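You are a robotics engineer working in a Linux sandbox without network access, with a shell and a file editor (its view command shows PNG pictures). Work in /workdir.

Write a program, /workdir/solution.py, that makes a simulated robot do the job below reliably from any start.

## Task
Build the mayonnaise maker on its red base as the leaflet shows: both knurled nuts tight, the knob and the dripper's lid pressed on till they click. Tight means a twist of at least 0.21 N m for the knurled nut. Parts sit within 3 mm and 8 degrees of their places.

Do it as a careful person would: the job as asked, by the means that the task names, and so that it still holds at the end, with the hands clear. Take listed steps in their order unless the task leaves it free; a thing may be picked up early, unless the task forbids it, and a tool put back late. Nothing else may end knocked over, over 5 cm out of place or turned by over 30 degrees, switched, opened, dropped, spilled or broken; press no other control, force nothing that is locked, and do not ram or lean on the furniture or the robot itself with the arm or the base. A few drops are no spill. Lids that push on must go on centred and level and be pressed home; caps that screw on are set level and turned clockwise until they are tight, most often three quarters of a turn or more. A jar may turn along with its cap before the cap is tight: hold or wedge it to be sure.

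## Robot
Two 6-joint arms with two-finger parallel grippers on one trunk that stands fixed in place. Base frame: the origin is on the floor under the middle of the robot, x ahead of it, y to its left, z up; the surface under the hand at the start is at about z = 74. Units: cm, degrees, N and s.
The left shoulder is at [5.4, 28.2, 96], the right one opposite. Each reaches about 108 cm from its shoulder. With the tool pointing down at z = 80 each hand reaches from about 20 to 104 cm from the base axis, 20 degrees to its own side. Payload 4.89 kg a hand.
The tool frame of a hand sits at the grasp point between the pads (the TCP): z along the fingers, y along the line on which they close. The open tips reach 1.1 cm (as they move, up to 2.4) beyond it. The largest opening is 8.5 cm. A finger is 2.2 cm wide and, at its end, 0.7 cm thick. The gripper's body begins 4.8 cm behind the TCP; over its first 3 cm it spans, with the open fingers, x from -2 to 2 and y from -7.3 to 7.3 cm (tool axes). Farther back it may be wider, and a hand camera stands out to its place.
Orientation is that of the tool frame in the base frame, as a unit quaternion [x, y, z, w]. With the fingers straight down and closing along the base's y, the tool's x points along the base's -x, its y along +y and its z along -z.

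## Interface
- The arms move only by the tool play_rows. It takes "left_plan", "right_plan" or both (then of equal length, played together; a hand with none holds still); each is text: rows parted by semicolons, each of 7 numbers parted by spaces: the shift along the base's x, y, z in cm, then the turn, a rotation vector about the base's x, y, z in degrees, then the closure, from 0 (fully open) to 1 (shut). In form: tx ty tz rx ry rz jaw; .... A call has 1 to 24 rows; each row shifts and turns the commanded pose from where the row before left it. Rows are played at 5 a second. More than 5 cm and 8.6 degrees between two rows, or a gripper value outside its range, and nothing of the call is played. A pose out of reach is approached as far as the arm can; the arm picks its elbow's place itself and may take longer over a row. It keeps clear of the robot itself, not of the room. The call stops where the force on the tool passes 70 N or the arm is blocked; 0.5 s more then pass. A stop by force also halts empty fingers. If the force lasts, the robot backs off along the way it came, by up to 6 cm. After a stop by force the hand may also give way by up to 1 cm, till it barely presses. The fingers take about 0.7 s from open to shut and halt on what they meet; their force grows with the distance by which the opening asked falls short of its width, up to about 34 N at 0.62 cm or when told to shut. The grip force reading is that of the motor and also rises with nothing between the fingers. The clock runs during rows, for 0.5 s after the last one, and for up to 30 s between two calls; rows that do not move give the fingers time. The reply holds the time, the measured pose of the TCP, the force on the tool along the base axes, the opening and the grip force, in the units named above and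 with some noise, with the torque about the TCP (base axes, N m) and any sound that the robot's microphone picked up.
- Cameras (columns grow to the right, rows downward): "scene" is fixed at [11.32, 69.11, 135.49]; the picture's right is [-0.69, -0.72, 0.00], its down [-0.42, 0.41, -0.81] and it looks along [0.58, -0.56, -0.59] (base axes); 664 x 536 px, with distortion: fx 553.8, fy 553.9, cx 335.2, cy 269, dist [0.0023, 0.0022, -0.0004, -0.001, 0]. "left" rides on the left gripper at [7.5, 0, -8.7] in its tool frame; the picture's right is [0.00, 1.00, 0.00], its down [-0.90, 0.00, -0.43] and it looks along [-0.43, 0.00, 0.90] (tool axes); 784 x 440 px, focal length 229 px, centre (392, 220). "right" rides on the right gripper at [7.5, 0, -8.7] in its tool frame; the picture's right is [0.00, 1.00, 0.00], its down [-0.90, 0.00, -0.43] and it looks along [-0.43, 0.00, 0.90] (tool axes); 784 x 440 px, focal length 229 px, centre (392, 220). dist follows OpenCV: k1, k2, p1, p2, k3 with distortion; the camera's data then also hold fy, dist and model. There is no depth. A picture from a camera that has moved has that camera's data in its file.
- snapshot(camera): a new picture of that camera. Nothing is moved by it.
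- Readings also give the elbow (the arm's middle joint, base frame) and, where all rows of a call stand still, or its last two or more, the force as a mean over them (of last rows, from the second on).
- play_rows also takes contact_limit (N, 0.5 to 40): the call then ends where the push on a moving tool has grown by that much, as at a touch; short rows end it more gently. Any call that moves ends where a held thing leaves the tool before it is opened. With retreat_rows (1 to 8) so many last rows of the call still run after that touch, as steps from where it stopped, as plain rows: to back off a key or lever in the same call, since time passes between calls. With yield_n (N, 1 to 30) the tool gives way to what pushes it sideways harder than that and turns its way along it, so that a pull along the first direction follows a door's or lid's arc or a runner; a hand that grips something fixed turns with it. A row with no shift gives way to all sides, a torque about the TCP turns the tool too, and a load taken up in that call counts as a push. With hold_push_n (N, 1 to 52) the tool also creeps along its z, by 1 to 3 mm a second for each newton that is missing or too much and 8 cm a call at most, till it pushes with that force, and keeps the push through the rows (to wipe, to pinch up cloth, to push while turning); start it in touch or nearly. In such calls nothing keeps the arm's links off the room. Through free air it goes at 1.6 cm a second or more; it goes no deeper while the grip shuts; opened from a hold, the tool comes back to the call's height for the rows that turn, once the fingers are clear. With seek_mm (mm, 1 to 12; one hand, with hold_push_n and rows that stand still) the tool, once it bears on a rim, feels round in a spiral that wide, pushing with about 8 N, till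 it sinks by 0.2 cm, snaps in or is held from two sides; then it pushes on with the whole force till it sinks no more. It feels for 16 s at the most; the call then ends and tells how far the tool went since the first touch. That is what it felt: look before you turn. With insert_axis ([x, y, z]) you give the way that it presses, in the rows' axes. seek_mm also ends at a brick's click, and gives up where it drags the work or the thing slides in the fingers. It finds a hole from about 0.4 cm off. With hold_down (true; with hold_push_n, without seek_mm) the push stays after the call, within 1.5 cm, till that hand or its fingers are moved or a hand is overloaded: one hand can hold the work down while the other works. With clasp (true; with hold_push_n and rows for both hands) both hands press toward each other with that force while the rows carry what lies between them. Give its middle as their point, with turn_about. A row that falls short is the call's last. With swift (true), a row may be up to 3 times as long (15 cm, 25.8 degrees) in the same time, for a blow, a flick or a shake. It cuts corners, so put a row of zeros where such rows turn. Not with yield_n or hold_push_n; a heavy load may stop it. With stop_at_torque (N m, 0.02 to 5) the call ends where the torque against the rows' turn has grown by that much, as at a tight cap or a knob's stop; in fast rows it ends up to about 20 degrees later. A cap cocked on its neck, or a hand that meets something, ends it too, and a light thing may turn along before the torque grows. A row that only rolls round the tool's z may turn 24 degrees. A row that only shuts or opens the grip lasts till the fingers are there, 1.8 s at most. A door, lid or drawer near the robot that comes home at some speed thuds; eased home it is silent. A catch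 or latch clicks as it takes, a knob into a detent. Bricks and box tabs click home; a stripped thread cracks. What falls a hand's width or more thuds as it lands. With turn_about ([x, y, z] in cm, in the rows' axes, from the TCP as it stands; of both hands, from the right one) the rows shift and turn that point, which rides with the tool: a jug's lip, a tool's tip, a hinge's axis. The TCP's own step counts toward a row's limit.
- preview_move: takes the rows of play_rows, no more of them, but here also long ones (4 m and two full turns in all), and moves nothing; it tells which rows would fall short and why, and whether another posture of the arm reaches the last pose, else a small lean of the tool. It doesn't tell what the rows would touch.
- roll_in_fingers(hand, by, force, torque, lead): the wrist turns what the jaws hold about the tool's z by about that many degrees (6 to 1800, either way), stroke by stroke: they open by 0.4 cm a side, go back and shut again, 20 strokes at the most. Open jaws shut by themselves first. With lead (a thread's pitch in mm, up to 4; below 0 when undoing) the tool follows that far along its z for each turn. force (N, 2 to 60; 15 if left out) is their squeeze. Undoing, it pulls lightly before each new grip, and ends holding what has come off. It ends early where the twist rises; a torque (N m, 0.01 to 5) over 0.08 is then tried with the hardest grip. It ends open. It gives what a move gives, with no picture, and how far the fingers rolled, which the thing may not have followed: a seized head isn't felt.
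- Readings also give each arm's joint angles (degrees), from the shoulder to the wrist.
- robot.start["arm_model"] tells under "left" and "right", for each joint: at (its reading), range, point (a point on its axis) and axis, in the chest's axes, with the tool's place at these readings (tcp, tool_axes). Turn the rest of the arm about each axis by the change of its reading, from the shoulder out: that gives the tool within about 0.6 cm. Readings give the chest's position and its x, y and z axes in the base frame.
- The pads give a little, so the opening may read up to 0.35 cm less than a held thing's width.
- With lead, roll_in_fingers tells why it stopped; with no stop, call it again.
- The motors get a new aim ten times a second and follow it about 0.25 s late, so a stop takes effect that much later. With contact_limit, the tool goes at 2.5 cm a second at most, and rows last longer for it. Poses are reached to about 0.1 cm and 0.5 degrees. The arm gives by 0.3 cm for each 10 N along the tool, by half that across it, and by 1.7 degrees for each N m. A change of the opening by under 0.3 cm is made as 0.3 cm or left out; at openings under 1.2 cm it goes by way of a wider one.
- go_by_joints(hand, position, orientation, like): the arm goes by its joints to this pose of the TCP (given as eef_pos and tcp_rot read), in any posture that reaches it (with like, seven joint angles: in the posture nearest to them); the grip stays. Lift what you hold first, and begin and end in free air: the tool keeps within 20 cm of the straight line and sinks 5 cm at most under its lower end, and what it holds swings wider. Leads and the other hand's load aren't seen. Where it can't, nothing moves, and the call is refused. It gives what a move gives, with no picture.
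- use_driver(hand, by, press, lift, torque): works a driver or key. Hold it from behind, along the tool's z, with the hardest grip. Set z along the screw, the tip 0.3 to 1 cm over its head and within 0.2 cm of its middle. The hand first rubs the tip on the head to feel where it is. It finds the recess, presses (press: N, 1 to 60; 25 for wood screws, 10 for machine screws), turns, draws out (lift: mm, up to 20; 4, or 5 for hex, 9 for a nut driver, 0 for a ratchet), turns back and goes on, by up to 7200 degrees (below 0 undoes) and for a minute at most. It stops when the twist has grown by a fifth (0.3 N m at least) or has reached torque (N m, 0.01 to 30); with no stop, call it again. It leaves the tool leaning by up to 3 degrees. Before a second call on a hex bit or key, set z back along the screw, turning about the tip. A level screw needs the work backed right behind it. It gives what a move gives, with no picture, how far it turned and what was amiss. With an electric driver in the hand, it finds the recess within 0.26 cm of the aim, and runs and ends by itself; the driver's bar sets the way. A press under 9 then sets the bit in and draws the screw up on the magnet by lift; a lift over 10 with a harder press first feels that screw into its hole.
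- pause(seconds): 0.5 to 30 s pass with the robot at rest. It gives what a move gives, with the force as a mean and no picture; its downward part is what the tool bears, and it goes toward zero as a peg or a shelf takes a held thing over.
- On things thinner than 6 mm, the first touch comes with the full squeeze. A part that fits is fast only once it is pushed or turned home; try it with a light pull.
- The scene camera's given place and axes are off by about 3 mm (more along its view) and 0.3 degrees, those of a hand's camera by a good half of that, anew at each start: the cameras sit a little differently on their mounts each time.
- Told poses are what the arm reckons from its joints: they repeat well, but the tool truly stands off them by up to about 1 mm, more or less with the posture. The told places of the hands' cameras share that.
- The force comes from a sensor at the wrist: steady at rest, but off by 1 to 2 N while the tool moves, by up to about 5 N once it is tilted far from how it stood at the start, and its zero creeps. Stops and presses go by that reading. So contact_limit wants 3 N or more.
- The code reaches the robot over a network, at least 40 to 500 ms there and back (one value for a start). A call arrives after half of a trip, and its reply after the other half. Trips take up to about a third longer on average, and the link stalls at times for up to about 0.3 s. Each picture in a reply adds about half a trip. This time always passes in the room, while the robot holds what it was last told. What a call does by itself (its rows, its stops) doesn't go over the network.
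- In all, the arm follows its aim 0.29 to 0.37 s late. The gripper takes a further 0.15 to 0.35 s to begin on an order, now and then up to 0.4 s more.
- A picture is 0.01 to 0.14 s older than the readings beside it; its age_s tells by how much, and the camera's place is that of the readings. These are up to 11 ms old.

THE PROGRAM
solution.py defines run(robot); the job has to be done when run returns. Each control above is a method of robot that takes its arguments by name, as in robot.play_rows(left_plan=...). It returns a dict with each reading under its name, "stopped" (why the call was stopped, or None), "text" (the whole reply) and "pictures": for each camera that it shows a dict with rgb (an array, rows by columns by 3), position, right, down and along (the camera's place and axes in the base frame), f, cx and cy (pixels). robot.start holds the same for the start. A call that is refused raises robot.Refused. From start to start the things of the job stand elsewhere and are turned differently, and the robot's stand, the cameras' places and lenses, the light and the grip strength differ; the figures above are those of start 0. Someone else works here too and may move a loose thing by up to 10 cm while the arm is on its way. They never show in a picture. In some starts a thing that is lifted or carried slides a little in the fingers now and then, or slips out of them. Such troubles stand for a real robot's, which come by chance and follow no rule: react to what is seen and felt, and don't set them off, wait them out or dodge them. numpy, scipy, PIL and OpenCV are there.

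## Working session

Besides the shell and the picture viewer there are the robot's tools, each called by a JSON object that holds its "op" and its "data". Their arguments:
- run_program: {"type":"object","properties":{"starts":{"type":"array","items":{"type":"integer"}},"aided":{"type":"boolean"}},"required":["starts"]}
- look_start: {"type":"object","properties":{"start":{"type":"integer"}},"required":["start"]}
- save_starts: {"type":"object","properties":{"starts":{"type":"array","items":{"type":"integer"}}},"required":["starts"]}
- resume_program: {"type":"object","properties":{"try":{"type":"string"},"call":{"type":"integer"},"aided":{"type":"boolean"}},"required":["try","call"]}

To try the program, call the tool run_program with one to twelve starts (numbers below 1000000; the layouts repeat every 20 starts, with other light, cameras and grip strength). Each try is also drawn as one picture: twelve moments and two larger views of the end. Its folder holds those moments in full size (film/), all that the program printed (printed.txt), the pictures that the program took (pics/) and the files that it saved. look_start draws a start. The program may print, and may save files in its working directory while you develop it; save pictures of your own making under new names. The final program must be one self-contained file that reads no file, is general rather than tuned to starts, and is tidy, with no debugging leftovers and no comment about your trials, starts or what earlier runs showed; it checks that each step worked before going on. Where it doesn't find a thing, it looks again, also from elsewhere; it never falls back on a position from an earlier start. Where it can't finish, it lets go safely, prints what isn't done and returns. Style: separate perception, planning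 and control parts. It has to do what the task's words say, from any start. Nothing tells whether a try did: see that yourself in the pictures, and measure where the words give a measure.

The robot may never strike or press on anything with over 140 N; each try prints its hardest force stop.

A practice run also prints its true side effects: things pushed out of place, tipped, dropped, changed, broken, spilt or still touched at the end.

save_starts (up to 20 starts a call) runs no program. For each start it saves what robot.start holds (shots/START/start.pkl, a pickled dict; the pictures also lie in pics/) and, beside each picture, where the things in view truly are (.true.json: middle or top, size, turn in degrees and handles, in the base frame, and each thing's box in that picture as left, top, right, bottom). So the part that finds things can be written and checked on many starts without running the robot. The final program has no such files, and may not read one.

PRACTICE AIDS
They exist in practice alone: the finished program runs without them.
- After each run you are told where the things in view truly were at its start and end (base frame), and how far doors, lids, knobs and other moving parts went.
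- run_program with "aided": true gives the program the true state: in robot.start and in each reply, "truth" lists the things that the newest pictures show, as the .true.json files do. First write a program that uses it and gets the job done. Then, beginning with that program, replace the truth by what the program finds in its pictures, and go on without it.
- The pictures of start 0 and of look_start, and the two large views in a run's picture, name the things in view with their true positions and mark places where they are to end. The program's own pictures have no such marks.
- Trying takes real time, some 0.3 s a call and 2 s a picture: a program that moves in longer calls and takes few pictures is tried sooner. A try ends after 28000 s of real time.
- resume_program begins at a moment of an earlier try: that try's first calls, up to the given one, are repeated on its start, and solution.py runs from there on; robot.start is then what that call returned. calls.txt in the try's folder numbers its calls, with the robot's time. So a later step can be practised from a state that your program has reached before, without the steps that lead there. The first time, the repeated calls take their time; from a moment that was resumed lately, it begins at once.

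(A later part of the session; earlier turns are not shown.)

```bash
cd /workdir && ls && cat build.sh && cat src/1_model.py
```

```text
build.sh
cal0.py
col.py
core0.py
crop.py
crops.py
dev.py
dev_truthjob.py
drops.py
ds.py
e1.py
e2.py
e3.py
e4.py
g.py
last.sh
leaf.py
lib0.py
lib1.py
m2.py
meas.py
mech.py
mech2.py
mech3.py
mech_head.py
mont.py
nt.py
pics
plancheck.py
rp.py
runs
shots
show.py
slides.py
solution.py
src
start0
t_cal.py
t_dbg.py
t_dbg2.py
t_fit.py
t_hand.py
t_rim.py
t_rod.py
t_search.py
t_side.py
t_tmp.py
tab.py
v
#!/bin/sh
cd /workdir; cat src/*.py > solution.py
[ "$1" = final ] || { [ -n "$1" ] && cat "$@" >> solution.py; cat dev.py >> solution.py; }
python3 -c "import solution" && wc -l solution.py
"""Builds the mayonnaise maker on its red base, step by step as the leaflet shows.

Lengths are in cm, angles in degrees, forces in N. A pose is a 4 x 4 matrix.
The frame of a part has its origin in its foot, on the axis by which it is mounted.
"""
from dataclasses import dataclass, field
from functools import lru_cache

import cv2
import numpy as np
from scipy.ndimage import gaussian_filter1d, maximum_filter1d
from scipy.optimize import least_squares
from scipy.spatial.transform import Rotation

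inv = np.linalg.inv
norm = np.linalg.norm


class Setback(Exception):
    """A step went wrong in a way that another attempt may mend."""


# ======================================================================================
# Geometry
# ======================================================================================

def frame(position=(0, 0, 0), turn=(0, 0, 0)):
    """Pose from a position and a rotation vector."""
    pose = np.eye(4)
    pose[:3, :3] = cv2.Rodrigues(np.radians(np.array(turn, float)))[0]
    pose[:3, 3] = position
    return pose


def upright(x=0.0, y=0.0, z=0.0, yaw=0.0):
    return frame((x, y, z), (0, 0, yaw))


def transform(pose, points):
    return np.asarray(points) @ pose[:3, :3].T + pose[:3, 3]


def transform_all(poses, points):
    return points @ poses[:, :3, :3].transpose(0, 2, 1) + poses[:, None, :3, 3]


def shifted(pose, shift):
    return frame(shift) @ pose


def raised(pose, rise):
    return shifted(pose, (0, 0, rise))


def at_height(pose, z):
    return raised(pose, z - pose[2, 3])


def turn_of(pose):
    return Rotation.from_matrix(pose[:3, :3]).as_rotvec(degrees=True)


def heading(pose):
    """Yaw of a part or of a tool, read from its y axis."""
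    return np.degrees(np.arctan2(-pose[0, 1], pose[1, 1]))


def wrap(angle, period=360.0):
    return (angle + period / 2) % period - period / 2


def turned_toward(pose, yaw, period):
    """The pose turned about its own axis by whole periods, as near to a yaw as that goes."""
    turn = wrap(yaw - heading(pose))
    return pose @ upright(yaw=turn - wrap(turn, period) if period else turn)


def tool_pose(position=(0, 0, 0), yaw=0.0, pitch=0.0, roll=0.0):
    """Fingers down, the camera behind them; a pitch swings the tips away from the camera."""
    return (upright(*position, yaw) @ frame(turn=(0, -pitch, 0)) @ frame(turn=(roll, 0, 0))
            @ frame(turn=(0, 180, 0)))


def disc(radius, z0, z1, x=0.0, y=0.0):
    """A solid is an upright prism: middle, half sizes, corner radius, bottom and top."""
    return [x, y, radius, radius, radius, z0, z1]


def slab(x0, x1, y0, y1, z0, z1):
    return [(x0 + x1) / 2, (y0 + y1) / 2, (x1 - x0) / 2, (y1 - y0) / 2, 0.0, z0, z1]


def gaps(solids, points):
    """Signed distances of points from the sides, the tops and the bottoms of solids."""
    solids = np.asarray(solids)
    out = np.abs(points[..., None, :2] - solids[:, :2]) - solids[:, 2:4] + solids[:, 4:5]
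    side = norm(np.maximum(out, 0), axis=-1) + np.minimum(out.max(-1), 0) - solids[:, 4]
    return side, points[..., None, 2] - solids[:, 6], solids[:, 5] - points[..., None, 2]


# ======================================================================================
# The robot's hands and the kit
# ======================================================================================

TABLE = 74.0
TRAY = 1.2
RACK = 10.0
BASE_FACING = -90.0             # the leaflet shows the maker with its dripper toward the builder
FULL_OPENING = 8.5
CAMERA_ON_TOOL = (frame((7.5, 0, -8.7)) @ frame(turn=(0, -25.5, 0)) @ frame(turn=(0, 0, 90)))


def tip_depth(opening):
    """How far the finger tips reach beyond the TCP."""
    return np.interp(opening, [0.0, 1.7, 2.5, 3.4, 5.1, 6.8, 8.5],
                     [2.38, 2.40, 2.37, 2.28, 2.04, 1.65, 1.05])


def hand_section(opening, rise):
    """The gripper at a height above its tips: its inner and outer half width, and its half thickness."""
    half = opening / 2
    outer = np.interp(rise, [2.0, 3.7, 4.5, 8.0, 10.5, 12.0],
                      [half + 0.75, half + 1.4, half + 3.1, max(half + 3.1, 6.3), 6.3, 4.3])
    return np.where(rise < tip_depth(opening) + 4.7, half, -0.01), outer, np.interp(rise, [3.7, 4.5, 9.5, 10.5], [1.1, 2.0, 2.0, 3.8])


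@dataclass
class Grip:
    """How a kind of part is taken: across which width, how high above its foot and where."""
    width: float
    height: float
    spots: tuple = ()           # (x, y, yaw of the tool); a round part has none
    offset: float = 0.0         # of a round part: from its axis along the closing line
    pitches: tuple = (0, 10, 20, 28, 35)
    room: float = 2.0           # how much wider the fingers are opened


@dataclass(eq=False)
class Kind:
    name: str
    solids: list
    grip: Grip = None
    period: float = 0.0         # the turn after which it looks the same; 0 if round
    stored: float = 0.0         # the height of its foot in the tray or the rack

    @property
    def height(self):
        return max(solid[6] for solid in self.solids)

    @property
    def keyed(self):
        """Whether it matters how it is turned."""
        return self.period >= 90


ROD_X = 8.5
BASE = Kind("base", [slab(-10.5, 10.5, -6.5, 6.5, 0, 2.2), disc(0.4, 2.2, 16.6, -ROD_X),
                     disc(0.4, 2.2, 16.6, ROD_X)], period=180)
BOWL = Kind("bowl", [disc(5.5, 0, 8.2)], Grip(0.4, 6.0, offset=5.4, pitches=(0,)))
PILLAR = Kind("pillar", [disc(0.9, 0, 8.5)], Grip(1.75, 6.8), stored=TRAY)
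DECK = Kind("deck", [slab(-5, 5, -5.8, 5.4, 0, 1.2), slab(-10, 10, -1.8, 1.8, 0, 1.2),
                     disc(0.4, 1.2, 2.1, 0, 2.2)],
            Grip(3.6, 0.2, ((-6.4, 0, 180), (6.4, 0, 0)), pitches=(0, 10)), 360)
BEATER = Kind("beater", [disc(1.15, 0, 8.9), disc(1.7, 8.9, 9.9), disc(0.7, 9.9, 11.25)],
              Grip(1.4, 10.0), 30, stored=1.1)
GEAR = Kind("gear", [disc(2.7, 0, 1.0), disc(0.68, 1.0, 3.7),
                     slab(-0.38, 0.38, -0.38, 0.38, 3.7, 5.1)], Grip(1.4, 1.6), 90)
SPACER = Kind("spacer", [disc(0.9, 0, 2.5)], Grip(1.75, 0.6), stored=TRAY)
BRIDGE = Kind("bridge", [slab(-10, 10, -1.8, 3.6, 0, 1.0)],
              Grip(5.4, 0.2, tuple((x, 0.9, yaw) for x in (0, -3, 3, -6, 6) for yaw in (0, 180)),
                   pitches=(0, 10), room=1.2), 360)
NUT = Kind("nut", [disc(1.4, 0, 1.6)], Grip(2.75, 0.3, pitches=(0,)), stored=TRAY)
DRIPPER = Kind("dripper", [disc(0.45, 0, 2.0), disc(1.6, 2.0, 6.6)], Grip(3.2, 4.4), stored=8.0)
LID = Kind("lid", [disc(1.3, 0, 0.8), disc(1.6, 0.8, 1.9)], Grip(3.2, 0.8, pitches=(0, 10)))
CRANK = Kind("crank", [slab(-0.85, 0.85, -0.85, 0.85, 0, 1.4), slab(0.85, 4.15, -0.7, 0.7, 0, 1.0),
                       disc(0.25, 1.0, 2.4, 3.4)],
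             Grip(1.7, 0.25, ((0, 0, 0), (0, 0, 180)), pitches=(0, 10)), 360)
KNOB = Kind("knob", [disc(0.8, 0, 1.6), disc(0.95, 1.6, 3.2)], Grip(1.85, 1.2))

PEG = Kind("peg", [disc(0.3, 0, 3.2)])
RACK_TOP = Kind("rack", [disc(4.0, 0, RACK)])
HOLDERS = {PILLAR: PEG, SPACER: PEG, BEATER: RACK_TOP, DRIPPER: RACK_TOP}


@dataclass(eq=False)
class Step:
    """One part going onto its host: its seat, and the height at which it first meets its guide."""
    kind: Kind
    host: Kind
    seat: tuple
    entry: float
    proud: float = 0.0          # how far above its seat it stays till it is screwed or pressed home


LEAFLET = [
    Step(BOWL, BASE, (0, 0, 1.6), 2.2),
    Step(PILLAR, BASE, (-ROD_X, 0, 2.2), 16.6),
    Step(PILLAR, BASE, (ROD_X, 0, 2.2), 16.6),
    Step(DECK, BASE, (0, 0, 10.7), 16.6),
    Step(BEATER, DECK, (-2.2, -1.2, -7.7), 1.2),
    Step(BEATER, DECK, (2.2, -1.2, -7.7), 1.2),
    Step(GEAR, DECK, (0, 2.2, 1.2), 2.2),
    Step(SPACER, BASE, (-ROD_X, 0, 11.9), 16.6),
    Step(SPACER, BASE, (ROD_X, 0, 11.9), 16.6),
    Step(BRIDGE, BASE, (0, 0, 14.4), 17.0),
    Step(NUT, BASE, (-ROD_X, 0, 15.4), 16.6, 0.7),
    Step(NUT, BASE, (ROD_X, 0, 15.4), 16.6, 0.7),
    Step(DRIPPER, DECK, (0, -4.4, -0.8), 1.2),
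    Step(LID, DRIPPER, (0, 0, 5.8), 6.6, 0.1),
    Step(CRANK, GEAR, (0, 0, 3.7), 5.1),
    Step(KNOB, CRANK, (3.4, 0, 1.0), 2.4, 0.15),
]


@dataclass(eq=False)
class Item:
    """One real part, and what is known of where it is."""
    kind: Kind
    pose: np.ndarray
    mounted: bool = False
    bad_grasps: list = field(default_factory=list)

    @property
    def top(self):
        return self.pose[2, 3] + self.kind.height


@dataclass
class World:
    items: list = field(default_factory=list)
    fixtures: list = field(default_factory=list)

    def add(self, item):
        self.items.append(item)
        if item.kind in HOLDERS and item.pose[2, 3] > TABLE + 0.5:
            self.fixtures.append(Item(HOLDERS[item.kind], at_height(item.pose, TABLE)))

    def lacks(self, kind):
        return sum(step.kind is kind for step in LEAFLET) > sum(item.kind is kind for item in self.items)

    def loose(self, kind):
        return [item for item in self.items if item.kind is kind and not item.mounted]

    def mounted(self, kind):
        return next(item for item in self.items if item.kind is kind and item.mounted)

    def others(self, item):
        return [other for other in self.items if other is not item]

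    def obstacles(self, item):
        return self.others(item) + self.fixtures

    def skyline(self, without=None):
        return max((other.top for other in self.obstacles(without)), default=TABLE + BASE.height)

    def move_built(self, base_pose):
        change = base_pose @ inv(self.mounted(BASE).pose)
        for item in self.items:
            if item.mounted:
                item.pose = change @ item.pose

    def seat(self, step):
        """The level pose in which a part ends, straight under the mouth of its guide."""
        host = self.mounted(step.host).pose
        mouth = transform(host, (*step.seat[:2], step.entry))
        return upright(*mouth[:2], transform(host, step.seat)[2], heading(host))
```

```bash
cd /workdir && cat src/2_vision.py
```

```text
# ======================================================================================
# Perception: what the parts look like
# ======================================================================================

@dataclass(frozen=True)
class Colour:
    """A colour as log red/green, log blue/green and log brightness against the table's."""
    middle: tuple
    spread: tuple
    contrast: tuple = None      # the mix of channels that drops at its edges, if one always does

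    def likeness(self, rgb):
        red, green, blue = np.moveaxis(np.log(np.maximum(rgb, 0) + 0.05), -1, 0)
        shade = (red - green, blue - green, np.log(np.maximum(rgb.mean(-1), 0) + 0.05))
        distance = sum(((value - middle) / spread) ** 2
                       for value, middle, spread in zip(shade, self.middle, self.spread))
        return 1 / (1 + distance ** 3)


TABLE_TINT = np.array([0.74, 1.0, 0.98])
RED = Colour((1.0, 0.0, -0.3), (0.65, 0.5, 2.0), (1.0, -1.0, 0.0))
BLUE = Colour((-0.4, 0.6, -0.3), (0.55, 0.4, 2.0), (0.0, -1.0, 1.0))
YELLOW = Colour((0.2, -1.4, 0.0), (0.45, 0.85, 2.0), (0.25, 0.75, -1.0))
OCHRE = Colour((0.25, -1.0, -0.5), (0.5, 0.85, 2.5))
GREEN = Colour((-0.75, -0.7, -0.8), (0.6, 0.48, 2.5), (-0.5, 1.0, -0.5))
WOOD = Colour((0.22, -0.34, 0.1), (0.22, 0.22, 1.5))
WHITE = Colour((0.0, 0.0, 0.6), (0.18, 0.2, 0.85))
STEEL = Colour((0.0, 0.0, 0.4), (0.18, 0.2, 1.1))
DULL = Colour((0.0, 0.0, -0.7), (0.2, 0.25, 1.0))
BLACK = Colour((0.0, 0.0, -1.4), (0.6, 0.6, 0.95), (-0.4, -0.4, -0.4))


def circle(radius, x=0.0, y=0.0):
    angles = np.linspace(0, 2 * np.pi, int(np.clip(radius * 36, 20, 120)), endpoint=False)
    return np.c_[x + radius * np.cos(angles), y + radius * np.sin(angles)]


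def polygon(corners, spacing):
    corners = np.array(corners, float)
    return np.vstack([np.linspace(start, end, int(norm(end - start) / spacing) + 1, endpoint=False)
                      for start, end in zip(corners, np.roll(corners, -1, 0))])


def rectangle(x0, x1, y0, y1, spacing):
    return polygon([(x0, y0), (x1, y0), (x1, y1), (x0, y1)], spacing)


def cog(teeth, root, tip):
    flanks = ((root, -0.3), (tip, -0.11), (tip, 0.11), (root, 0.3))
    return polygon([transform(upright(yaw=(tooth + share) * 360 / teeth), (radius, 0, 0))[:2]
                    for tooth in range(teeth) for radius, share in flanks], 0.3)


@dataclass
class Rim:
    """A level edge of a part: around a top face, around a hole in it, or around a foot."""
    role: str
    loop: np.ndarray            # counter-clockwise
    z: float
    colour: Colour

    def __post_init__(self):
        ahead = np.roll(self.loop, -1, 0) - self.loop
        self.points = np.c_[self.loop + ahead / 2, np.full(len(ahead), self.z)]
        self.along = np.c_[ahead / norm(ahead, axis=1, keepdims=True), np.zeros(len(ahead))]
        self.along *= -1 if self.role == "hole" else 1
        self.outward = np.cross(self.along, (0, 0, 1))

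    def shows(self, eye):
        """Where it stands out for an eye in the part's frame; creases do on mirroring metal only."""
        facing = ((eye - self.points) * self.outward).sum(1) > 0
        if self.role == "foot":
            return facing
        return ~facing | (self.colour in (STEEL, DULL))


def walls(loop, z0, z1, colour):
    return [Rim("top", loop, z1, colour), Rim("foot", loop, z0, colour)]


DECK_OUTLINE = [(-5, -5.8), (5, -5.8), (5, -1.8), (10, -1.8), (10, 1.8), (5, 1.8), (5, 5.4),
                (-5, 5.4), (-5, 1.8), (-10, 1.8), (-10, -1.8), (-5, -1.8)]
DECK_HOLES = [(1.22, -2.2, -1.2), (1.22, 2.2, -1.2), (0.52, 0, -4.4), (0.47, -ROD_X, 0), (0.47, ROD_X, 0)]
BRIDGE_HOLES = [(0.75, 0, 2.2), (0.47, -ROD_X, 0), (0.47, ROD_X, 0)]

# The first rim of a kind bounds the face by which it is searched for.
RIMS = {
    "base": walls(rectangle(-10.5, 10.5, -6.5, 6.5, 0.4), 0.1, 2.1, RED)
    + [Rim("top", circle(0.38, x), 16.57, STEEL) for x in (-ROD_X, ROD_X)],
    "bowl": [Rim("top", circle(5.45), 8.25, DULL)],
    "pillar": [Rim("top", circle(0.91), 8.5, STEEL), Rim("hole", circle(0.45), 8.48, STEEL)],
    "deck": walls(polygon(DECK_OUTLINE, 0.4), 0.05, 1.15, WHITE)
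    + [Rim("hole", circle(*hole), 1.15, WHITE) for hole in DECK_HOLES],
    "beater": walls(cog(12, 1.2, 1.7), 8.95, 9.9, YELLOW)
    + [Rim("top", circle(0.67), 11.25, OCHRE), Rim("foot", circle(1.15), 7.68, YELLOW)],
    "gear": walls(cog(20, 2.2, 2.7), 0.0, 0.95, BLUE)
    + [Rim("top", rectangle(-0.4, 0.4, -0.4, 0.4, 0.07), 5.05, STEEL)],
    "spacer": walls(circle(0.9), 0.05, 2.45, BLACK),
    "bridge": walls(rectangle(-10, 10, -1.8, 3.6, 0.4), 0.05, 0.95, RED)
    + [Rim("hole", circle(*hole), 0.95, RED) for hole in BRIDGE_HOLES],
    "nut": [Rim("top", circle(1.38), 1.58, STEEL), Rim("hole", circle(0.43), 1.58, STEEL)],
    "dripper": walls(circle(1.59), 2.15, 6.6, GREEN),
    "lid": walls(circle(1.6), 0.9, 1.75, WHITE),
    "crank": [Rim("top", rectangle(0.7, 4.17, -0.74, 0.74, 0.15), 0.95, STEEL),
              Rim("top", rectangle(-0.85, 0.85, -0.85, 0.85, 0.15), 1.38, STEEL),
              Rim("hole", rectangle(-0.44, 0.44, -0.44, 0.44, 0.15), 1.38, STEEL),
              Rim("top", circle(0.21, 3.4), 2.4, STEEL)],
    "knob": [Rim("top", circle(0.95), 2.95, BLACK), Rim("foot", circle(0.8), 0.1, BLACK)],
}


# ======================================================================================
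# Perception: pictures and measurements
# ======================================================================================

@dataclass
class Camera:
    """A hand camera: how it sits on the tool, and the colour that the table has in it."""
    mount: np.ndarray = field(default_factory=CAMERA_ON_TOOL.copy)
    table: np.ndarray = None
    calibrated: bool = False


@lru_cache(maxsize=64)
def hand_depths(opening, focal, centre, shape):
    """For each pixel, the depth at which the robot's own hand blocks the view."""
    columns, rows = np.meshgrid(np.arange(0, shape[1], 2), np.arange(0, shape[0], 2))
    rays = np.dstack([(columns - centre[0]) / focal, (rows - centre[1]) / focal, np.ones(rows.shape)])
    depths = np.full(rows.shape, np.inf, np.float32)
    for depth in np.arange(15.0, 2.0, -0.2):
        x, y, z = np.moveaxis(transform(CAMERA_ON_TOOL, rays * depth), -1, 0)
        rise = tip_depth(opening) - z
        inner, outer, thick = hand_section(opening, rise)
        depths[(rise > 0) & (np.abs(x) < thick) & (np.abs(y) > inner) & (np.abs(y) < outer)] = depth
    return cv2.resize(cv2.erode(depths, np.ones((3, 3))), shape[::-1], interpolation=cv2.INTER_NEAREST)


class View:
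    """One picture of a hand camera, balanced so that grey things are grey."""

    def __init__(self, camera, picture, tcp, opening):
        self.camera = camera
        self.load = None        # the item in the fingers, where it hides what is looked at
        self.focal = float(picture["f"])
        self.centre = (picture["cx"] - 0.5, picture["cy"] - 0.5)
        axes = np.array([picture["right"], picture["down"], picture["along"]], float).T
        turn = Rotation.from_matrix(axes @ CAMERA_ON_TOOL[:3, :3].T)
        self.tool = frame(tcp, turn.as_rotvec(degrees=True))
        rgb = cv2.GaussianBlur(np.asarray(picture["rgb"], np.float32), (0, 0), 0.6)
        if camera.table is None:
            camera.table = np.median(rgb[:len(rgb) // 2].reshape(-1, 3), axis=0)
        self.rgb = rgb * (TABLE_TINT / camera.table).astype(np.float32)
        self.hand = hand_depths(round(opening, 1), self.focal, self.centre, rgb.shape[:2])

    @property
    def pose(self):
        return self.tool @ self.camera.mount

    def project(self, points, mount=None):
        local = transform(inv(self.pose if mount is None else self.tool @ mount), points)
        return local[..., :2] / np.maximum(local[..., 2:], 0.1) * self.focal + self.centre

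    def sees(self, points):
        """Which points are in the picture and not behind the hand."""
        pixels = np.round(self.project(points)).astype(int)
        inner = np.clip(pixels, 4, np.array(self.hand.shape[::-1]) - 5)
        depth = transform(inv(self.pose), points)[..., 2]
        return (pixels == inner).all(-1) & (depth > 2) & (depth < self.hand[inner[..., 1], inner[..., 0]])

    def sample(self, pixels):
        return cv2.remap(self.rgb, pixels.astype(np.float32), None, cv2.INTER_LINEAR,
                         borderMode=cv2.BORDER_REPLICATE)


def covered(points, eye, item):
    """Which points an item hides from an eye."""
    points, eye = transform(inv(item.pose), points), transform(inv(item.pose), eye)
    hidden = np.zeros(len(points), bool)
    for solid in item.kind.solids:
        heights = np.linspace(np.clip(points[:, 2] + 0.25, solid[5], None), solid[6], 24).T
        shares = (heights - points[:, 2:]) / (eye[2] - points[:, 2:])
        beside = gaps([solid], points[:, None] + shares[..., None] * (eye - points)[:, None])[0]
        hidden |= (beside.min((1, 2)) < -0.02) & (points[:, 2] + 0.25 < solid[6])
    return hidden


class Trace:
    """The edges that one picture shows along the rims of a part at a supposed pose."""
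    STEP = 0.5

    def __init__(self, view, kind, pose, reach, blockers=()):
        self.view = view
        rims, eye = RIMS[kind.name], view.pose[:3, 3]
        points = np.vstack([rim.points for rim in rims])
        places = transform(pose, points)
        keep = np.concatenate([rim.shows(transform(inv(pose), eye)) for rim in rims]) & view.sees(places)
        for item in [*blockers, view.load] if view.load else blockers:
            keep[keep] = ~covered(places[keep], eye, item)
        self.rim = np.repeat(np.arange(len(rims)), [len(rim.points) for rim in rims])[keep]
        self.points, self.pixels = points[keep], view.project(places[keep])
        ahead = self.points + 0.01 * np.vstack([rim.along for rim in rims])[keep]
        along = view.project(transform(pose, ahead)) - self.pixels
        self.normals = along[:, ::-1] * [-1, 1] / norm(along, axis=1, keepdims=True)
        self.offsets = np.arange(-np.ceil(reach), np.ceil(reach) + 0.1, self.STEP)
        self.slope = np.zeros((len(self.points), len(self.offsets)))
        self.strength = self.slope.copy()
        for index in np.unique(self.rim):
            self._scan(self.rim == index, rims[index].colour)

    def _scan(self, chosen, colour):
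        offsets = np.arange(self.offsets[0] - 2, self.offsets[-1] + 2.1, self.STEP)
        rgb = self.view.sample(self.pixels[chosen, None] + offsets[:, None] * self.normals[chosen, None])
        drop = rgb[:, 2:-6] - rgb[:, 6:-2]
        slope = norm(drop, axis=-1) * 0.6 if colour.contrast is None else np.maximum(drop @ colour.contrast, 0)
        contrast = slope / (rgb[:, 4:-4].mean(-1) + 0.3)
        self.slope[chosen] = slope
        self.strength[chosen] = contrast ** 2 / (contrast ** 2 + 0.06 ** 2) * colour.likeness(rgb[:, :-8])

    def crests(self):
        """The strength of the edges at their steepest, and nothing elsewhere."""
        steepest = self.slope >= maximum_filter1d(self.slope, 5, axis=1)
        steepest[:, [0, -1]] = False
        return self.strength * steepest

    def votes(self, poses, blur):
        """How well the edges agree with each of some poses close to the supposed one."""
        moved = ((self.view.project(transform_all(poses, self.points)) - self.pixels) * self.normals).sum(-1)
        index = np.clip(np.round((moved - self.offsets[0]) / self.STEP).astype(int), 0, len(self.offsets) - 1)
        near = gaussian_filter1d(self.crests(), blur / self.STEP, axis=1, mode="constant") * 5 * blur
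        return np.minimum(near, 1)[np.arange(len(self.points)), index].sum(1)

    def match(self):
        """Picks for each point the likeliest edge, to a fraction of a pixel."""
        crests, rows = self.crests(), np.arange(len(self.points))
        best = np.argmax(crests * np.sqrt(self.slope) * np.exp(-(self.offsets / self.offsets[-1]) ** 2), axis=1)
        best = np.clip(best, 1, len(self.offsets) - 2)
        before, top, after = (self.slope[rows, best + step] for step in (-1, 0, 1))
        fine = np.clip((before - after) / (2 * np.minimum(before - 2 * top + after, -1e-9)), -1, 1)
        self.found = self.pixels + (self.offsets[best] + self.STEP * fine)[:, None] * self.normals
        self.weight = crests[rows, best]
        return self

    def misses(self, pose, mount=None):
        """How far outside the rims the matched edges lie, in pixels."""
        return ((self.found - self.view.project(transform(pose, self.points), mount)) * self.normals).sum(1)


@dataclass
class Fit:
    pose: np.ndarray
    support: float              # the share of the visible rims that edges bear out, in the worst view
    count: int                  # the number of visible points in all views


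EDGE_NOISE = 0.5
FEW_POINTS = 15
SCATTER = np.vstack([np.zeros(6), np.random.default_rng(0).uniform(-2, 2, (1500, 6))])


def scattered(pose, spread):
    """Many poses around one, within twice the spreads of its own shifts and turns."""
    changes = np.tile(np.eye(4), (len(SCATTER), 1, 1))
    changes[:, :3, 3] = SCATTER[:, :3] * spread[:3]
    changes[:, :3, :3] = Rotation.from_rotvec(SCATTER[:, 3:] * spread[3:], degrees=True).as_matrix()
    return pose @ changes


def vote(kind, guess, views, spread):
    """The pose around a guess that most edges agree with, and their share."""
    poses = scattered(guess, spread)
    votes, count = np.zeros(len(poses)), FEW_POINTS
    for view in views:
        marks = transform_all(poses[:60], RIMS[kind.name][0].points[::8])
        strays = norm(view.project(marks) - view.project(marks[0]), axis=-1)[:, view.sees(marks[0])]
        reach = min(strays.max(initial=0.0), 30.0) + 2
        trace = Trace(view, kind, guess, reach)
        votes, count = votes + trace.votes(poses, 0.5 + reach / 12), count + len(trace.points)
    return poses[votes.argmax()], votes.max() / count


def settle(traces, misses, state):
    """Least squares that stray edges do not pull on; the state is in units of its spreads."""
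    weight = np.concatenate([trace.weight for trace in traces])

    def costs(state):
        scaled = np.concatenate(misses(state)) / EDGE_NOISE
        return np.r_[np.sign(scaled) * np.sqrt(weight * np.log1p(scaled ** 2)), state]

    return least_squares(costs, state, method="lm", max_nfev=200).x


def rate(pose, traces, misses):
    shares = [np.mean(trace.weight * (np.abs(miss) < 0.9))
              for trace, miss in zip(traces, misses) if len(miss) >= FEW_POINTS]
    return Fit(pose, min(shares, default=0.0), sum(len(miss) for miss in misses))


def fit(kind, guesses, views, spread, blockers=()):
    """Moves the best of some guesses onto the edges in some views."""
    spread = np.array(spread, float)
    polls = [vote(kind, guess, views, spread) for guess in guesses]
    best = int(np.argmax([share for _, share in polls]))
    change = inv(guesses[best]) @ vote(kind, polls[best][0], views, spread / 3)[0]
    state = np.r_[change[:3, 3] / spread[:3], turn_of(change) / spread[3:], 0.0]

    def pose_of(state):
        return guesses[best] @ frame(*(state[:6] * spread).reshape(2, 3))

    def misses(state):
        swell = 0.25 * state[6]
        return [trace.misses(pose_of(state)) - swell for trace in traces]

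    for reach in (3, 2, 2):
        pose = pose_of(state)
        traces = [Trace(view, kind, pose, reach, [Item(kind, pose), *blockers]).match() for view in views]
        state = settle(traces, misses, state)
    return rate(pose_of(state), traces, misses(state))


def calibrate(camera, base, views):
    """Finds how a camera sits on its tool, and with it the base, from views of the base."""
    spread = np.array([0.15, 0.15, 0.25, 0.2, 0.2, 0.2, 1.0, 1.0, 0.05, 2.0, 0.3])

    def poses(state):
        values = state * spread
        return frame(values[:3]) @ CAMERA_ON_TOOL @ frame(turn=values[3:6]), base @ upright(*values[6:10])

    def misses(state):
        mount, pose = poses(state)
        return [trace.misses(pose, mount) - state[10] * spread[10] for trace in traces]

    state = np.zeros(len(spread))
    for reach in (8, 4, 2):
        camera.mount, pose = poses(state)
        traces = [Trace(view, BASE, pose, reach, [Item(BASE, pose)]).match() for view in views]
        state = settle(traces, misses, state)
    camera.mount, pose = poses(state)
    return rate(pose, traces, misses(state))


# Spreads of a part's shifts (x, y, z) and turns (about x, y, z) from where it is expected.
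ROUGH = (0.25, 0.25, 0.06, 0.01, 0.01, 2.0)
CLOSE = (0.1, 0.1, 0.12, 0.01, 0.01, 1.5)
KNOWN = (0.1, 0.1, 0.1, 0.01, 0.01, 0.2)
LEANING = (0.1, 0.1, 0.12, 2.5, 2.5, 1.5)
LEANING_ARM = (0.08, 0.08, 0.1, 0.5, 1.0, 1.5)
GRIPPED = (0.1, 0.1, 0.02, 0.05, 0.05, 1.5)
SLID = (0.03, 0.03, 0.2, 0.1, 0.1, 0.5)
TWISTED = (0.2, 0.2, 0.3, 3.0, 3.0, 3.0)
SURE = 0.35


def measure(item, views, spread, blockers=()):
    """Fits an item near its known pose; a cog is tried at every turn."""
    period = item.kind.period
    yaws = sorted(np.arange(-period / 2, period / 2, 3.0), key=abs) if 0 < period <= 90 else [0]
    near = [other for other in blockers if norm(other.pose[:2, 3] - item.pose[:2, 3]) < 20]
    return fit(item.kind, [item.pose @ upright(yaw=yaw) for yaw in yaws], views, spread, near)


def measure_held(kind, pose, view):
    """Fits a part in the fingers, which may have slid down from the pose it had in them."""
    guesses = [raised(pose, -slide) for slide in (0.0, 0.5, 1.0, 1.5, 2.0, -0.5)]
    slid = fit(kind, guesses, [view], SLID)
    if slid.support > 0.55:
        return slid
    twisted = fit(kind, guesses, [view], TWISTED)
    return twisted if twisted.support > max(slid.support + 0.25, 0.55) else slid


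# ======================================================================================
# Perception: searching the table
# ======================================================================================

CELL = 0.2
WORKPLACE = ((25.0, 98.0), (-45.0, 58.0))
SEARCH_ORDER = (BRIDGE, DECK, BOWL, GEAR, BEATER, DRIPPER, PILLAR, NUT, LID, CRANK, KNOB, SPACER)


def template(kind, yaw):
    """Weights that reward a part's colour on its top face, and punish it around it and in its holes."""
    rims = [rim for rim in RIMS[kind.name] if rim.role != "foot" and abs(rim.z - RIMS[kind.name][0].z) < 0.5]
    half = int((max(norm(rim.loop, axis=1).max() for rim in rims) + 1.2) / CELL)
    faces = {role: np.zeros((2 * half + 1, 2 * half + 1), np.uint8) for role in ("top", "hole")}
    for rim in rims:
        corners = transform(upright(yaw=yaw), rim.points)[:, 1::-1] / CELL + half
        cv2.fillPoly(faces[rim.role], [np.round(corners * 16).astype(np.int32)], 1, shift=4)
    inside, holes = faces["top"] > faces["hole"], cv2.erode(faces["hole"], np.ones((2, 2)))
    away = cv2.distanceTransform(1 - faces["top"], cv2.DIST_L2, 3) * CELL
    around = (away > 0.25) & (away < 1.0)
    return inside / inside.sum() - 0.8 * around / around.sum() - 0.4 * holes / max(holes.sum(), 1)


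def likeness_from_above(colour, points, views):
    """How much some points have a colour; the views that look straight down on them count most."""
    total, weights = 0.0, 1e-3
    for view in views:
        rays = view.pose[:3, 3] - points
        weight = view.sees(points) * (rays[..., 2] / norm(rays, axis=-1)) ** 6
        total, weights = total + weight * colour.likeness(view.sample(view.project(points))), weights + weight
    return total / weights


def candidates(kind, views, foot):
    """Scores and poses at which the top face of a part seems to be, if its foot is at a height."""
    face = RIMS[kind.name][0]
    xs, ys = (np.arange(*span, CELL) for span in WORKPLACE)
    grid = np.dstack([*np.meshgrid(xs, ys, indexing="ij"), np.full((len(xs), len(ys)), foot + face.z)])
    likeness = likeness_from_above(face.colour, grid, views).astype(np.float32)
    yaws = np.arange(0, kind.period, 4) if kind.keyed and kind is not GEAR else np.zeros(1)
    scores = np.array([cv2.filter2D(likeness, -1, template(kind, yaw)) for yaw in yaws])
    best = scores.max(0)
    peaks = np.argwhere((best >= cv2.dilate(best, np.ones((11, 11)))) & (best > 0.25))
    return [(best[i, j], upright(xs[i], ys[j], foot, yaws[scores[:, i, j].argmax()]))
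            for i, j in sorted(peaks, key=lambda peak: -best[tuple(peak)])[:8]]


def views_of(item, views):
    """The two views that look most steeply down on an item."""
    top = transform(item.pose, [(0, 0, RIMS[item.kind.name][0].z)])
    return sorted((view for view in views if view.sees(top)[0]),
                  key=lambda view: norm(view.pose[:2, 3] - top[0, :2]))[:2]


def rough_fit(item, views, others):
    chosen = views_of(item, views)
    return measure(item, chosen, ROUGH, others) if chosen else Fit(item.pose, 0.0, 0)


def overlaps(item, other):
    middle = transform(inv(other.pose) @ item.pose, [(0, 0, item.kind.height / 2)])
    beside, above, below = gaps(other.kind.solids, middle)
    return bool((np.maximum(beside, np.maximum(above, below) - item.kind.height / 2 + 0.3) < 0.2).any())


def search(kind, views, known, foot):
    """The likeliest part of a kind, with its foot at a height, that is not one of the known items."""
    best, most = None, 1.0
    for score, pose in candidates(kind, views, foot):
        item = Item(kind, pose)
        if score + 1.0 < most or any(overlaps(item, other) for other in known):
            continue
        ground = transform(pose, np.c_[circle(1.9), np.zeros(len(circle(1.9)))])[None]
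        if foot == TABLE + TRAY and likeness_from_above(WOOD, ground, views).mean() < 0.25:
            continue
        found = rough_fit(item, views, known)
        if found.support > SURE and score + found.support > most:
            best, most = Item(kind, found.pose), score + found.support
    return best


def find_base(world, views):
    """Puts the base into the world, or moves it and all that is built on it to where it is now."""
    built = [item for item in world.items if item.mounted]
    if built:
        fits = (measure(built[0], [view], ROUGH, built[1:]) for view in views)
        if any(found.support > 0.6 and found.count > 60 for found in fits):
            return
    base = search(BASE, views, [], TABLE)
    if base is None:
        raise Setback("the base is not to be seen")
    facing = heading(built[0].pose) if built else BASE_FACING
    pose = turned_toward(base.pose, facing, BASE.period)
    if built:
        world.move_built(pose)
    else:
        world.items.append(Item(BASE, pose, mounted=True))


def take_stock(world, views):
    """Keeps the loose parts that are still where they were, and searches for the others."""
    find_base(world, views)
    earlier, world.items = world.items, [item for item in world.items if item.mounted]
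    for item in earlier:
        if not item.mounted:
            found = rough_fit(item, views, [other for other in earlier if other is not item])
            if found.support > 0.55:
                item.pose = found.pose
                world.items.append(item)
    places = [(kind, kind.stored) for kind in SEARCH_ORDER] + [(kind, 0.0) for kind in SEARCH_ORDER if kind.stored]
    for kind, height in places:
        while world.lacks(kind) and (item := search(kind, views, world.items, TABLE + height)):
            world.add(item)
```

```bash
cd /workdir && cat src/3_plan.py src/4_control.py
```

```text
# ======================================================================================
# Planning
# ======================================================================================

SHOULDERS = {"left": np.array([6.0, 42.0, 96.0]), "right": np.array([6.0, -42.0, 96.0])}
LONGEST_STRETCH = 80.3
LEAST_CLEARANCE = 0.2
CARRY_MARGIN = 1.5


def wrist_of(side, tool):
    """The arm's bearing, its two wrist joints, and how far it has to stretch for a tool pose."""
    near = tool[:3, 3] - 24.2 * tool[:3, 2] - SHOULDERS[side]
    offset = 13.4 if side == "right" else -13.4
    bearing = np.arctan2(near[1], near[0]) - np.arcsin(offset / max(norm(near[:2]), 14.0))
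    across = np.array([-np.sin(bearing), np.cos(bearing), 0.0])
    link = np.cross(across, tool[:3, 2])
    far = near + 10.0 * link / norm(link) - offset * across
    return np.degrees(bearing), np.array([near, far]) + SHOULDERS[side], norm(far)


def reachable(side, tool):
    bearing, _, stretch = wrist_of(side, tool)
    return 25.0 < stretch < LONGEST_STRETCH and abs(wrap(heading(tool) - bearing)) < 150.0


def hand_hull(opening):
    """Points on the outside of the gripper and its camera, in the tool frame."""
    points = []
    for rise in np.arange(0.0, 13.1, 0.75):
        inner, outer, thick = hand_section(opening, rise)
        points += [(x, sign * y, tip_depth(opening) - rise) for sign in (-1, 1)
                   for x in np.linspace(-thick, thick, 5)
                   for y in np.linspace(inner, outer, int(outer - inner) + 2)]
    points += [(x, y, -7.0) for x in np.linspace(5, 10, 6) for y in np.linspace(-2.3, 2.3, 5)]
    return np.array(points)


def clearance(side, tool, hull, obstacles):
    """Least distance of the hand from the obstacles, each taken as solid down to the table."""
    points = np.vstack([transform(tool, hull), wrist_of(side, tool)[1]])
    girth = np.r_[np.zeros(len(hull)), 7.0, 7.0]
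    least = 3.0
    for obstacle in obstacles:
        beside, above, _ = gaps(obstacle.kind.solids, transform(inv(obstacle.pose), points))
        least = min(least, (np.maximum(beside, above).min(-1) - girth).min())
    return least


@dataclass
class Plan:
    """Which hand takes a part, and how."""
    side: str
    grip: Grip
    part: np.ndarray            # the pose of the part for which it was made
    take: np.ndarray            # the tool at the part
    put: np.ndarray             # the tool at the goal

    def tool_at(self, part):
        """The tool at the part, where that has been measured anew."""
        if self.grip.spots:
            return part @ inv(self.part) @ self.take
        return shifted(self.take, part[:3, 3] - self.part[:3, 3])

    def spun(self, kind, goal, hold):
        """The goal of a held part, turned so that the hand stands as planned if the part allows it."""
        yaw = heading(goal) + heading(self.put) - heading(goal @ inv(hold))
        return turned_toward(goal, yaw, kind.period if kind.keyed else 0)


def camera_at(position, yaw=0.0, pitch=0.0, roll=0.0):
    tool = tool_pose((0, 0, 0), yaw, pitch, roll)
    return shifted(tool, position - (tool @ CAMERA_ON_TOOL)[:3, 3])


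PARKING = {"left": tool_pose((42, 45, 102)), "right": tool_pose((42, -45, 102))}
SURVEYS = [{"left": [camera_at((48, 32, 110)), camera_at((66, 32, 110)), camera_at((58, 10, 110))],
            "right": [camera_at((46, -12, 110)), camera_at((62, -12, 110)), camera_at((76, -10, 110), pitch=12)]},
           {"left": [camera_at((36, 22, 110)), camera_at((56, 44, 110)), camera_at((74, 22, 110), pitch=12)],
            "right": [camera_at((36, -8, 110)), camera_at((54, -26, 110)), camera_at((72, -22, 110), pitch=12),
                      camera_at((68, 2, 110))]}]


class Planner:
    """Chooses the hand, the grasp and the places to look from."""

    def __init__(self, world):
        self.world = world

    def travel_height(self):
        return self.world.skyline() + 2.0 + tip_depth(0.0)

    def carry_height(self, item):
        """Height of the foot of a part that is carried."""
        return self.world.skyline(without=item) + CARRY_MARGIN

    @staticmethod
    def _grasps(item, grip):
        """Tool poses in the frame of a part, each with a cost."""
        spots = grip.spots or [(*transform(upright(yaw=yaw), (0, -grip.offset, 0))[:2], yaw)
                               for yaw in range(-180, 180, 15)]
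        for pitch in grip.pitches:
            for x, y, yaw in spots:
                tips = tool_pose((x, y, grip.height + 1.1 * np.sin(np.radians(pitch))), yaw, pitch)
                grasp = tips @ frame((0, 0, -tip_depth(grip.width)))
                failures = sum(norm(turn_of(inv(bad) @ item.pose @ grasp)) < 25
                               and norm((inv(bad) @ item.pose @ grasp)[:3, 3]) < 2.5 for bad in item.bad_grasps)
                yield grasp, (pitch / 15) ** 2 + (abs(x) if item.kind is BRIDGE else 0.0) + 4 * failures

    def _cost(self, side, item, part, grasp, hull):
        """How awkward it is to hold the part at this pose, and to lift it straight up from there."""
        tool = part @ grasp
        lifted = raised(tool, self.carry_height(item) - part[2, 3] if not item.mounted else 3.0)
        if not (reachable(side, tool) and reachable(side, lifted)):
            return np.inf
        room = clearance(side, tool, hull, self.world.obstacles(item))
        if room < LEAST_CLEARANCE:
            return np.inf
        bearing, _, stretch = wrist_of(side, lifted)
        return ((wrap(heading(tool) - bearing) / 120) ** 2 + 6 * max(0.0, 1.2 - room) ** 2
                + max(0.0, stretch - 74.0) / 8)

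    def plan(self, item, goal, favourite=None, grip=None):
        """The least awkward way to take an item to a goal."""
        grip = grip or item.kind.grip
        hull = hand_hull(grip.width + grip.room)
        picks = [(cost + self._cost(side, item, item.pose, grasp, hull) + 0.3 * (side != favourite), side, grasp)
                 for side in SHOULDERS for grasp, cost in self._grasps(item, grip)]
        spins = [0] if item.mounted else np.arange(0, 360, item.kind.period if item.kind.keyed else 15)
        best, least, known = None, np.inf, {}
        for cost, side, grasp in sorted(picks, key=lambda pick: pick[0]):
            if cost >= least:
                break
            for spin in spins:
                part = goal @ upright(yaw=spin)
                key = (side, (np.round(part @ grasp, 2) + 0.0).tobytes())
                if key not in known:
                    known[key] = self._cost(side, item, part, grasp, hull)
                if cost + known[key] < least:
                    best, least = Plan(side, grip, item.pose, item.pose @ grasp, part @ grasp), cost + known[key]
        if best is None:
            raise Setback(f"no hand can get at the {item.kind.name}")
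        return best

    def overlook(self, side, tool, point, height=None, aside=0.0):
        """A tool pose, turned like the given one, with a point in clear view of the camera."""
        tool = at_height(tool, height or self.travel_height())
        eye, along = (tool @ CAMERA_ON_TOOL)[:3, 3], tool[:3, 2]
        shift = point - eye - along * (point[2] - eye[2]) / along[2]
        shift += (2.0 * tool[:3, 0] + aside * tool[:3, 1]) * [1, 1, 0]
        for share in (1.0, 0.75, 0.5, 0.25):
            if reachable(side, shifted(tool, share * shift)):
                return shifted(tool, share * shift)
        return tool

    def calibration_poses(self, side):
        """Views of the base with the wrist turned and tilted in several ways."""
        base = self.world.mounted(BASE).pose[:3, 3]
        outward = 1 if side == "left" else -1
        poses = [camera_at(base + offset, *turn) for offset, turn in (
            ((-3, 0, 32), (0, 0, 0)), ((0, 3, 32), (-80, 0, 0)), ((0, -3, 32), (80, 0, 0)),
            ((-10, 0, 31), (0, 25, 0)), ((-3, 10 * outward, 32), (0, 0, -20 * outward)),
            ((-3, -10 * outward, 32), (0, 0, 20 * outward)), ((-6, 0, 44), (0, 10, 0)))]
        return [pose for pose in poses if reachable(side, pose)]

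# ======================================================================================
# Control
# ======================================================================================

class Link:
    """The line to the robot: keeps the newest readings and counts the snaps that are heard."""

    def __init__(self, robot):
        self.robot = robot
        self.readings = dict(robot.start)
        self.snaps = 0

    def call(self, name, **arguments):
        try:
            reply = getattr(self.robot, name)(**arguments)
        except self.robot.Refused as refusal:
            raise Setback(f"{name} was refused: {refusal}") from refusal
        self.readings.update(reply)
        self.snaps += sum(line.startswith("heard") and ("snap" in line or "click" in line)
                          for line in reply["text"].splitlines())
        return reply


class Arm:
    def __init__(self, link, side):
        self.link = link
        self.side = side
        self.camera = Camera()
        self.closure = 0.0

    def _reading(self, name):
        return np.array(self.link.readings[f"{self.side}_{name}"], float)

    @property
    def pose(self):
        turn = Rotation.from_quat(self._reading("tcp_rot")).as_rotvec(degrees=True)
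        return frame(self._reading("eef_pos"), turn)

    @property
    def opening(self):
        return float(self._reading("width"))

    @property
    def force(self):
        return self._reading("contact_force")

    @property
    def twist(self):
        return float(self._reading("wrist_torque")[2])

    def _play(self, steps, **options):
        """Plays rows of shifts and turns; gives the reason if they were stopped."""
        for first in range(0, len(steps), 24):
            rows = ";".join(" ".join(f"{value:.4f}" for value in (*step, self.closure))
                            for step in steps[first:first + 24])
            stopped = self.link.call("play_rows", **{f"{self.side}_plan": rows}, **options)["stopped"]
            if stopped:
                return stopped
        return None

    def _path(self, goal, pace):
        """Rows along a straight line that turn the wrist the way which keeps it within its range."""
        start, joints = self.pose, self._reading("joint angles")
        bearing = wrist_of(self.side, goal)[0]
        wound = (joints[0] - joints[6]) * (1 if self.side == "right" else -1)
        yaw_from = wound + wrap(heading(start) - wound)
        yaw_to = bearing + wrap(heading(goal) - bearing)
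        lean = turn_of(upright(yaw=-yaw_to) @ goal @ inv(upright(yaw=-yaw_from) @ start))
        shift = goal[:3, 3] - start[:3, 3]
        count = int(max(norm(shift) / pace, (abs(yaw_to - yaw_from) + norm(lean)) / 7.5)) + 1
        turns = [upright(yaw=yaw_from + share * (yaw_to - yaw_from)) @ frame(turn=share * lean)
                 @ upright(yaw=-yaw_from) for share in np.linspace(0, 1, count + 1)]
        return [np.r_[shift / count, turn_of(after @ before.T)]
                for before, after in zip(turns, turns[1:])]

    def move(self, goal, exact=False):
        """Goes through free air to a pose, and makes sure that it got there."""
        within = (0.09, 0.6) if exact else (0.4, 1.5)
        for attempt in range(4):
            error = inv(self.pose) @ goal
            if norm(error[:3, 3]) < within[0] and norm(turn_of(error)) < within[1]:
                return
            if attempt < 3:
                stopped = self._play(self._path(goal, 3.5) + [np.zeros(6)] * (1 + exact))
                if stopped:
                    raise Setback(stopped)
        if norm(error[:3, 3]) > 0.5:
            raise Setback(f"the {self.side} hand did not get to where it was sent")

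    def feel(self, goal, force=5.0, pace=0.3, **options):
        """Goes gently toward a pose; tells whether it touched something on the way."""
        stopped = self._play(self._path(goal, pace), contact_limit=force, **options)
        if stopped and "force" not in stopped:
            raise Setback(stopped)
        if stopped:
            self.link.call("pause", seconds=0.6)        # the hand gives way after a touch
        return bool(stopped)

    def travel(self, goal, height, exact=False):
        """Goes up to a safe height, across, and down to a pose."""
        if self.pose[2, 3] < height - 0.3:
            self.move(at_height(self.pose, height))
        if goal[2, 3] < height - 0.3:
            self.move(at_height(goal, height))
        self.move(goal, exact)

    def open(self, opening):
        closure = float(np.clip(1 - opening / FULL_OPENING, 0, 1))
        if closure != self.closure:
            self.closure = closure
            self._play([np.zeros(6)] * 2)

    def shut(self):
        self.open(0.0)

    def press(self, force):
        self._play([np.zeros(6)] * 10, hold_push_n=force)

    def screw(self, angle, squeeze, torque, lead):
        """Turns a nut down by an angle at the most; tells whether it took the torque."""
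        reply = self.link.call("roll_in_fingers", hand=self.side, by=angle, force=squeeze,
                               torque=torque, lead=lead)
        self.closure = 1 - self.opening / FULL_OPENING
        return "rose to the torque" in (reply["stopped"] or "")

    def roll(self, angle):
        """Turns about the fingers, clockwise as seen from above, and comes to rest."""
        self._play([np.r_[0, 0, 0, 0, 0, -angle], np.zeros(6), np.zeros(6)])

    def look(self):
        picture = self.link.call("snapshot", camera=self.side)["pictures"][self.side]
        return View(self.camera, picture, self.pose[:3, 3], self.opening)
```

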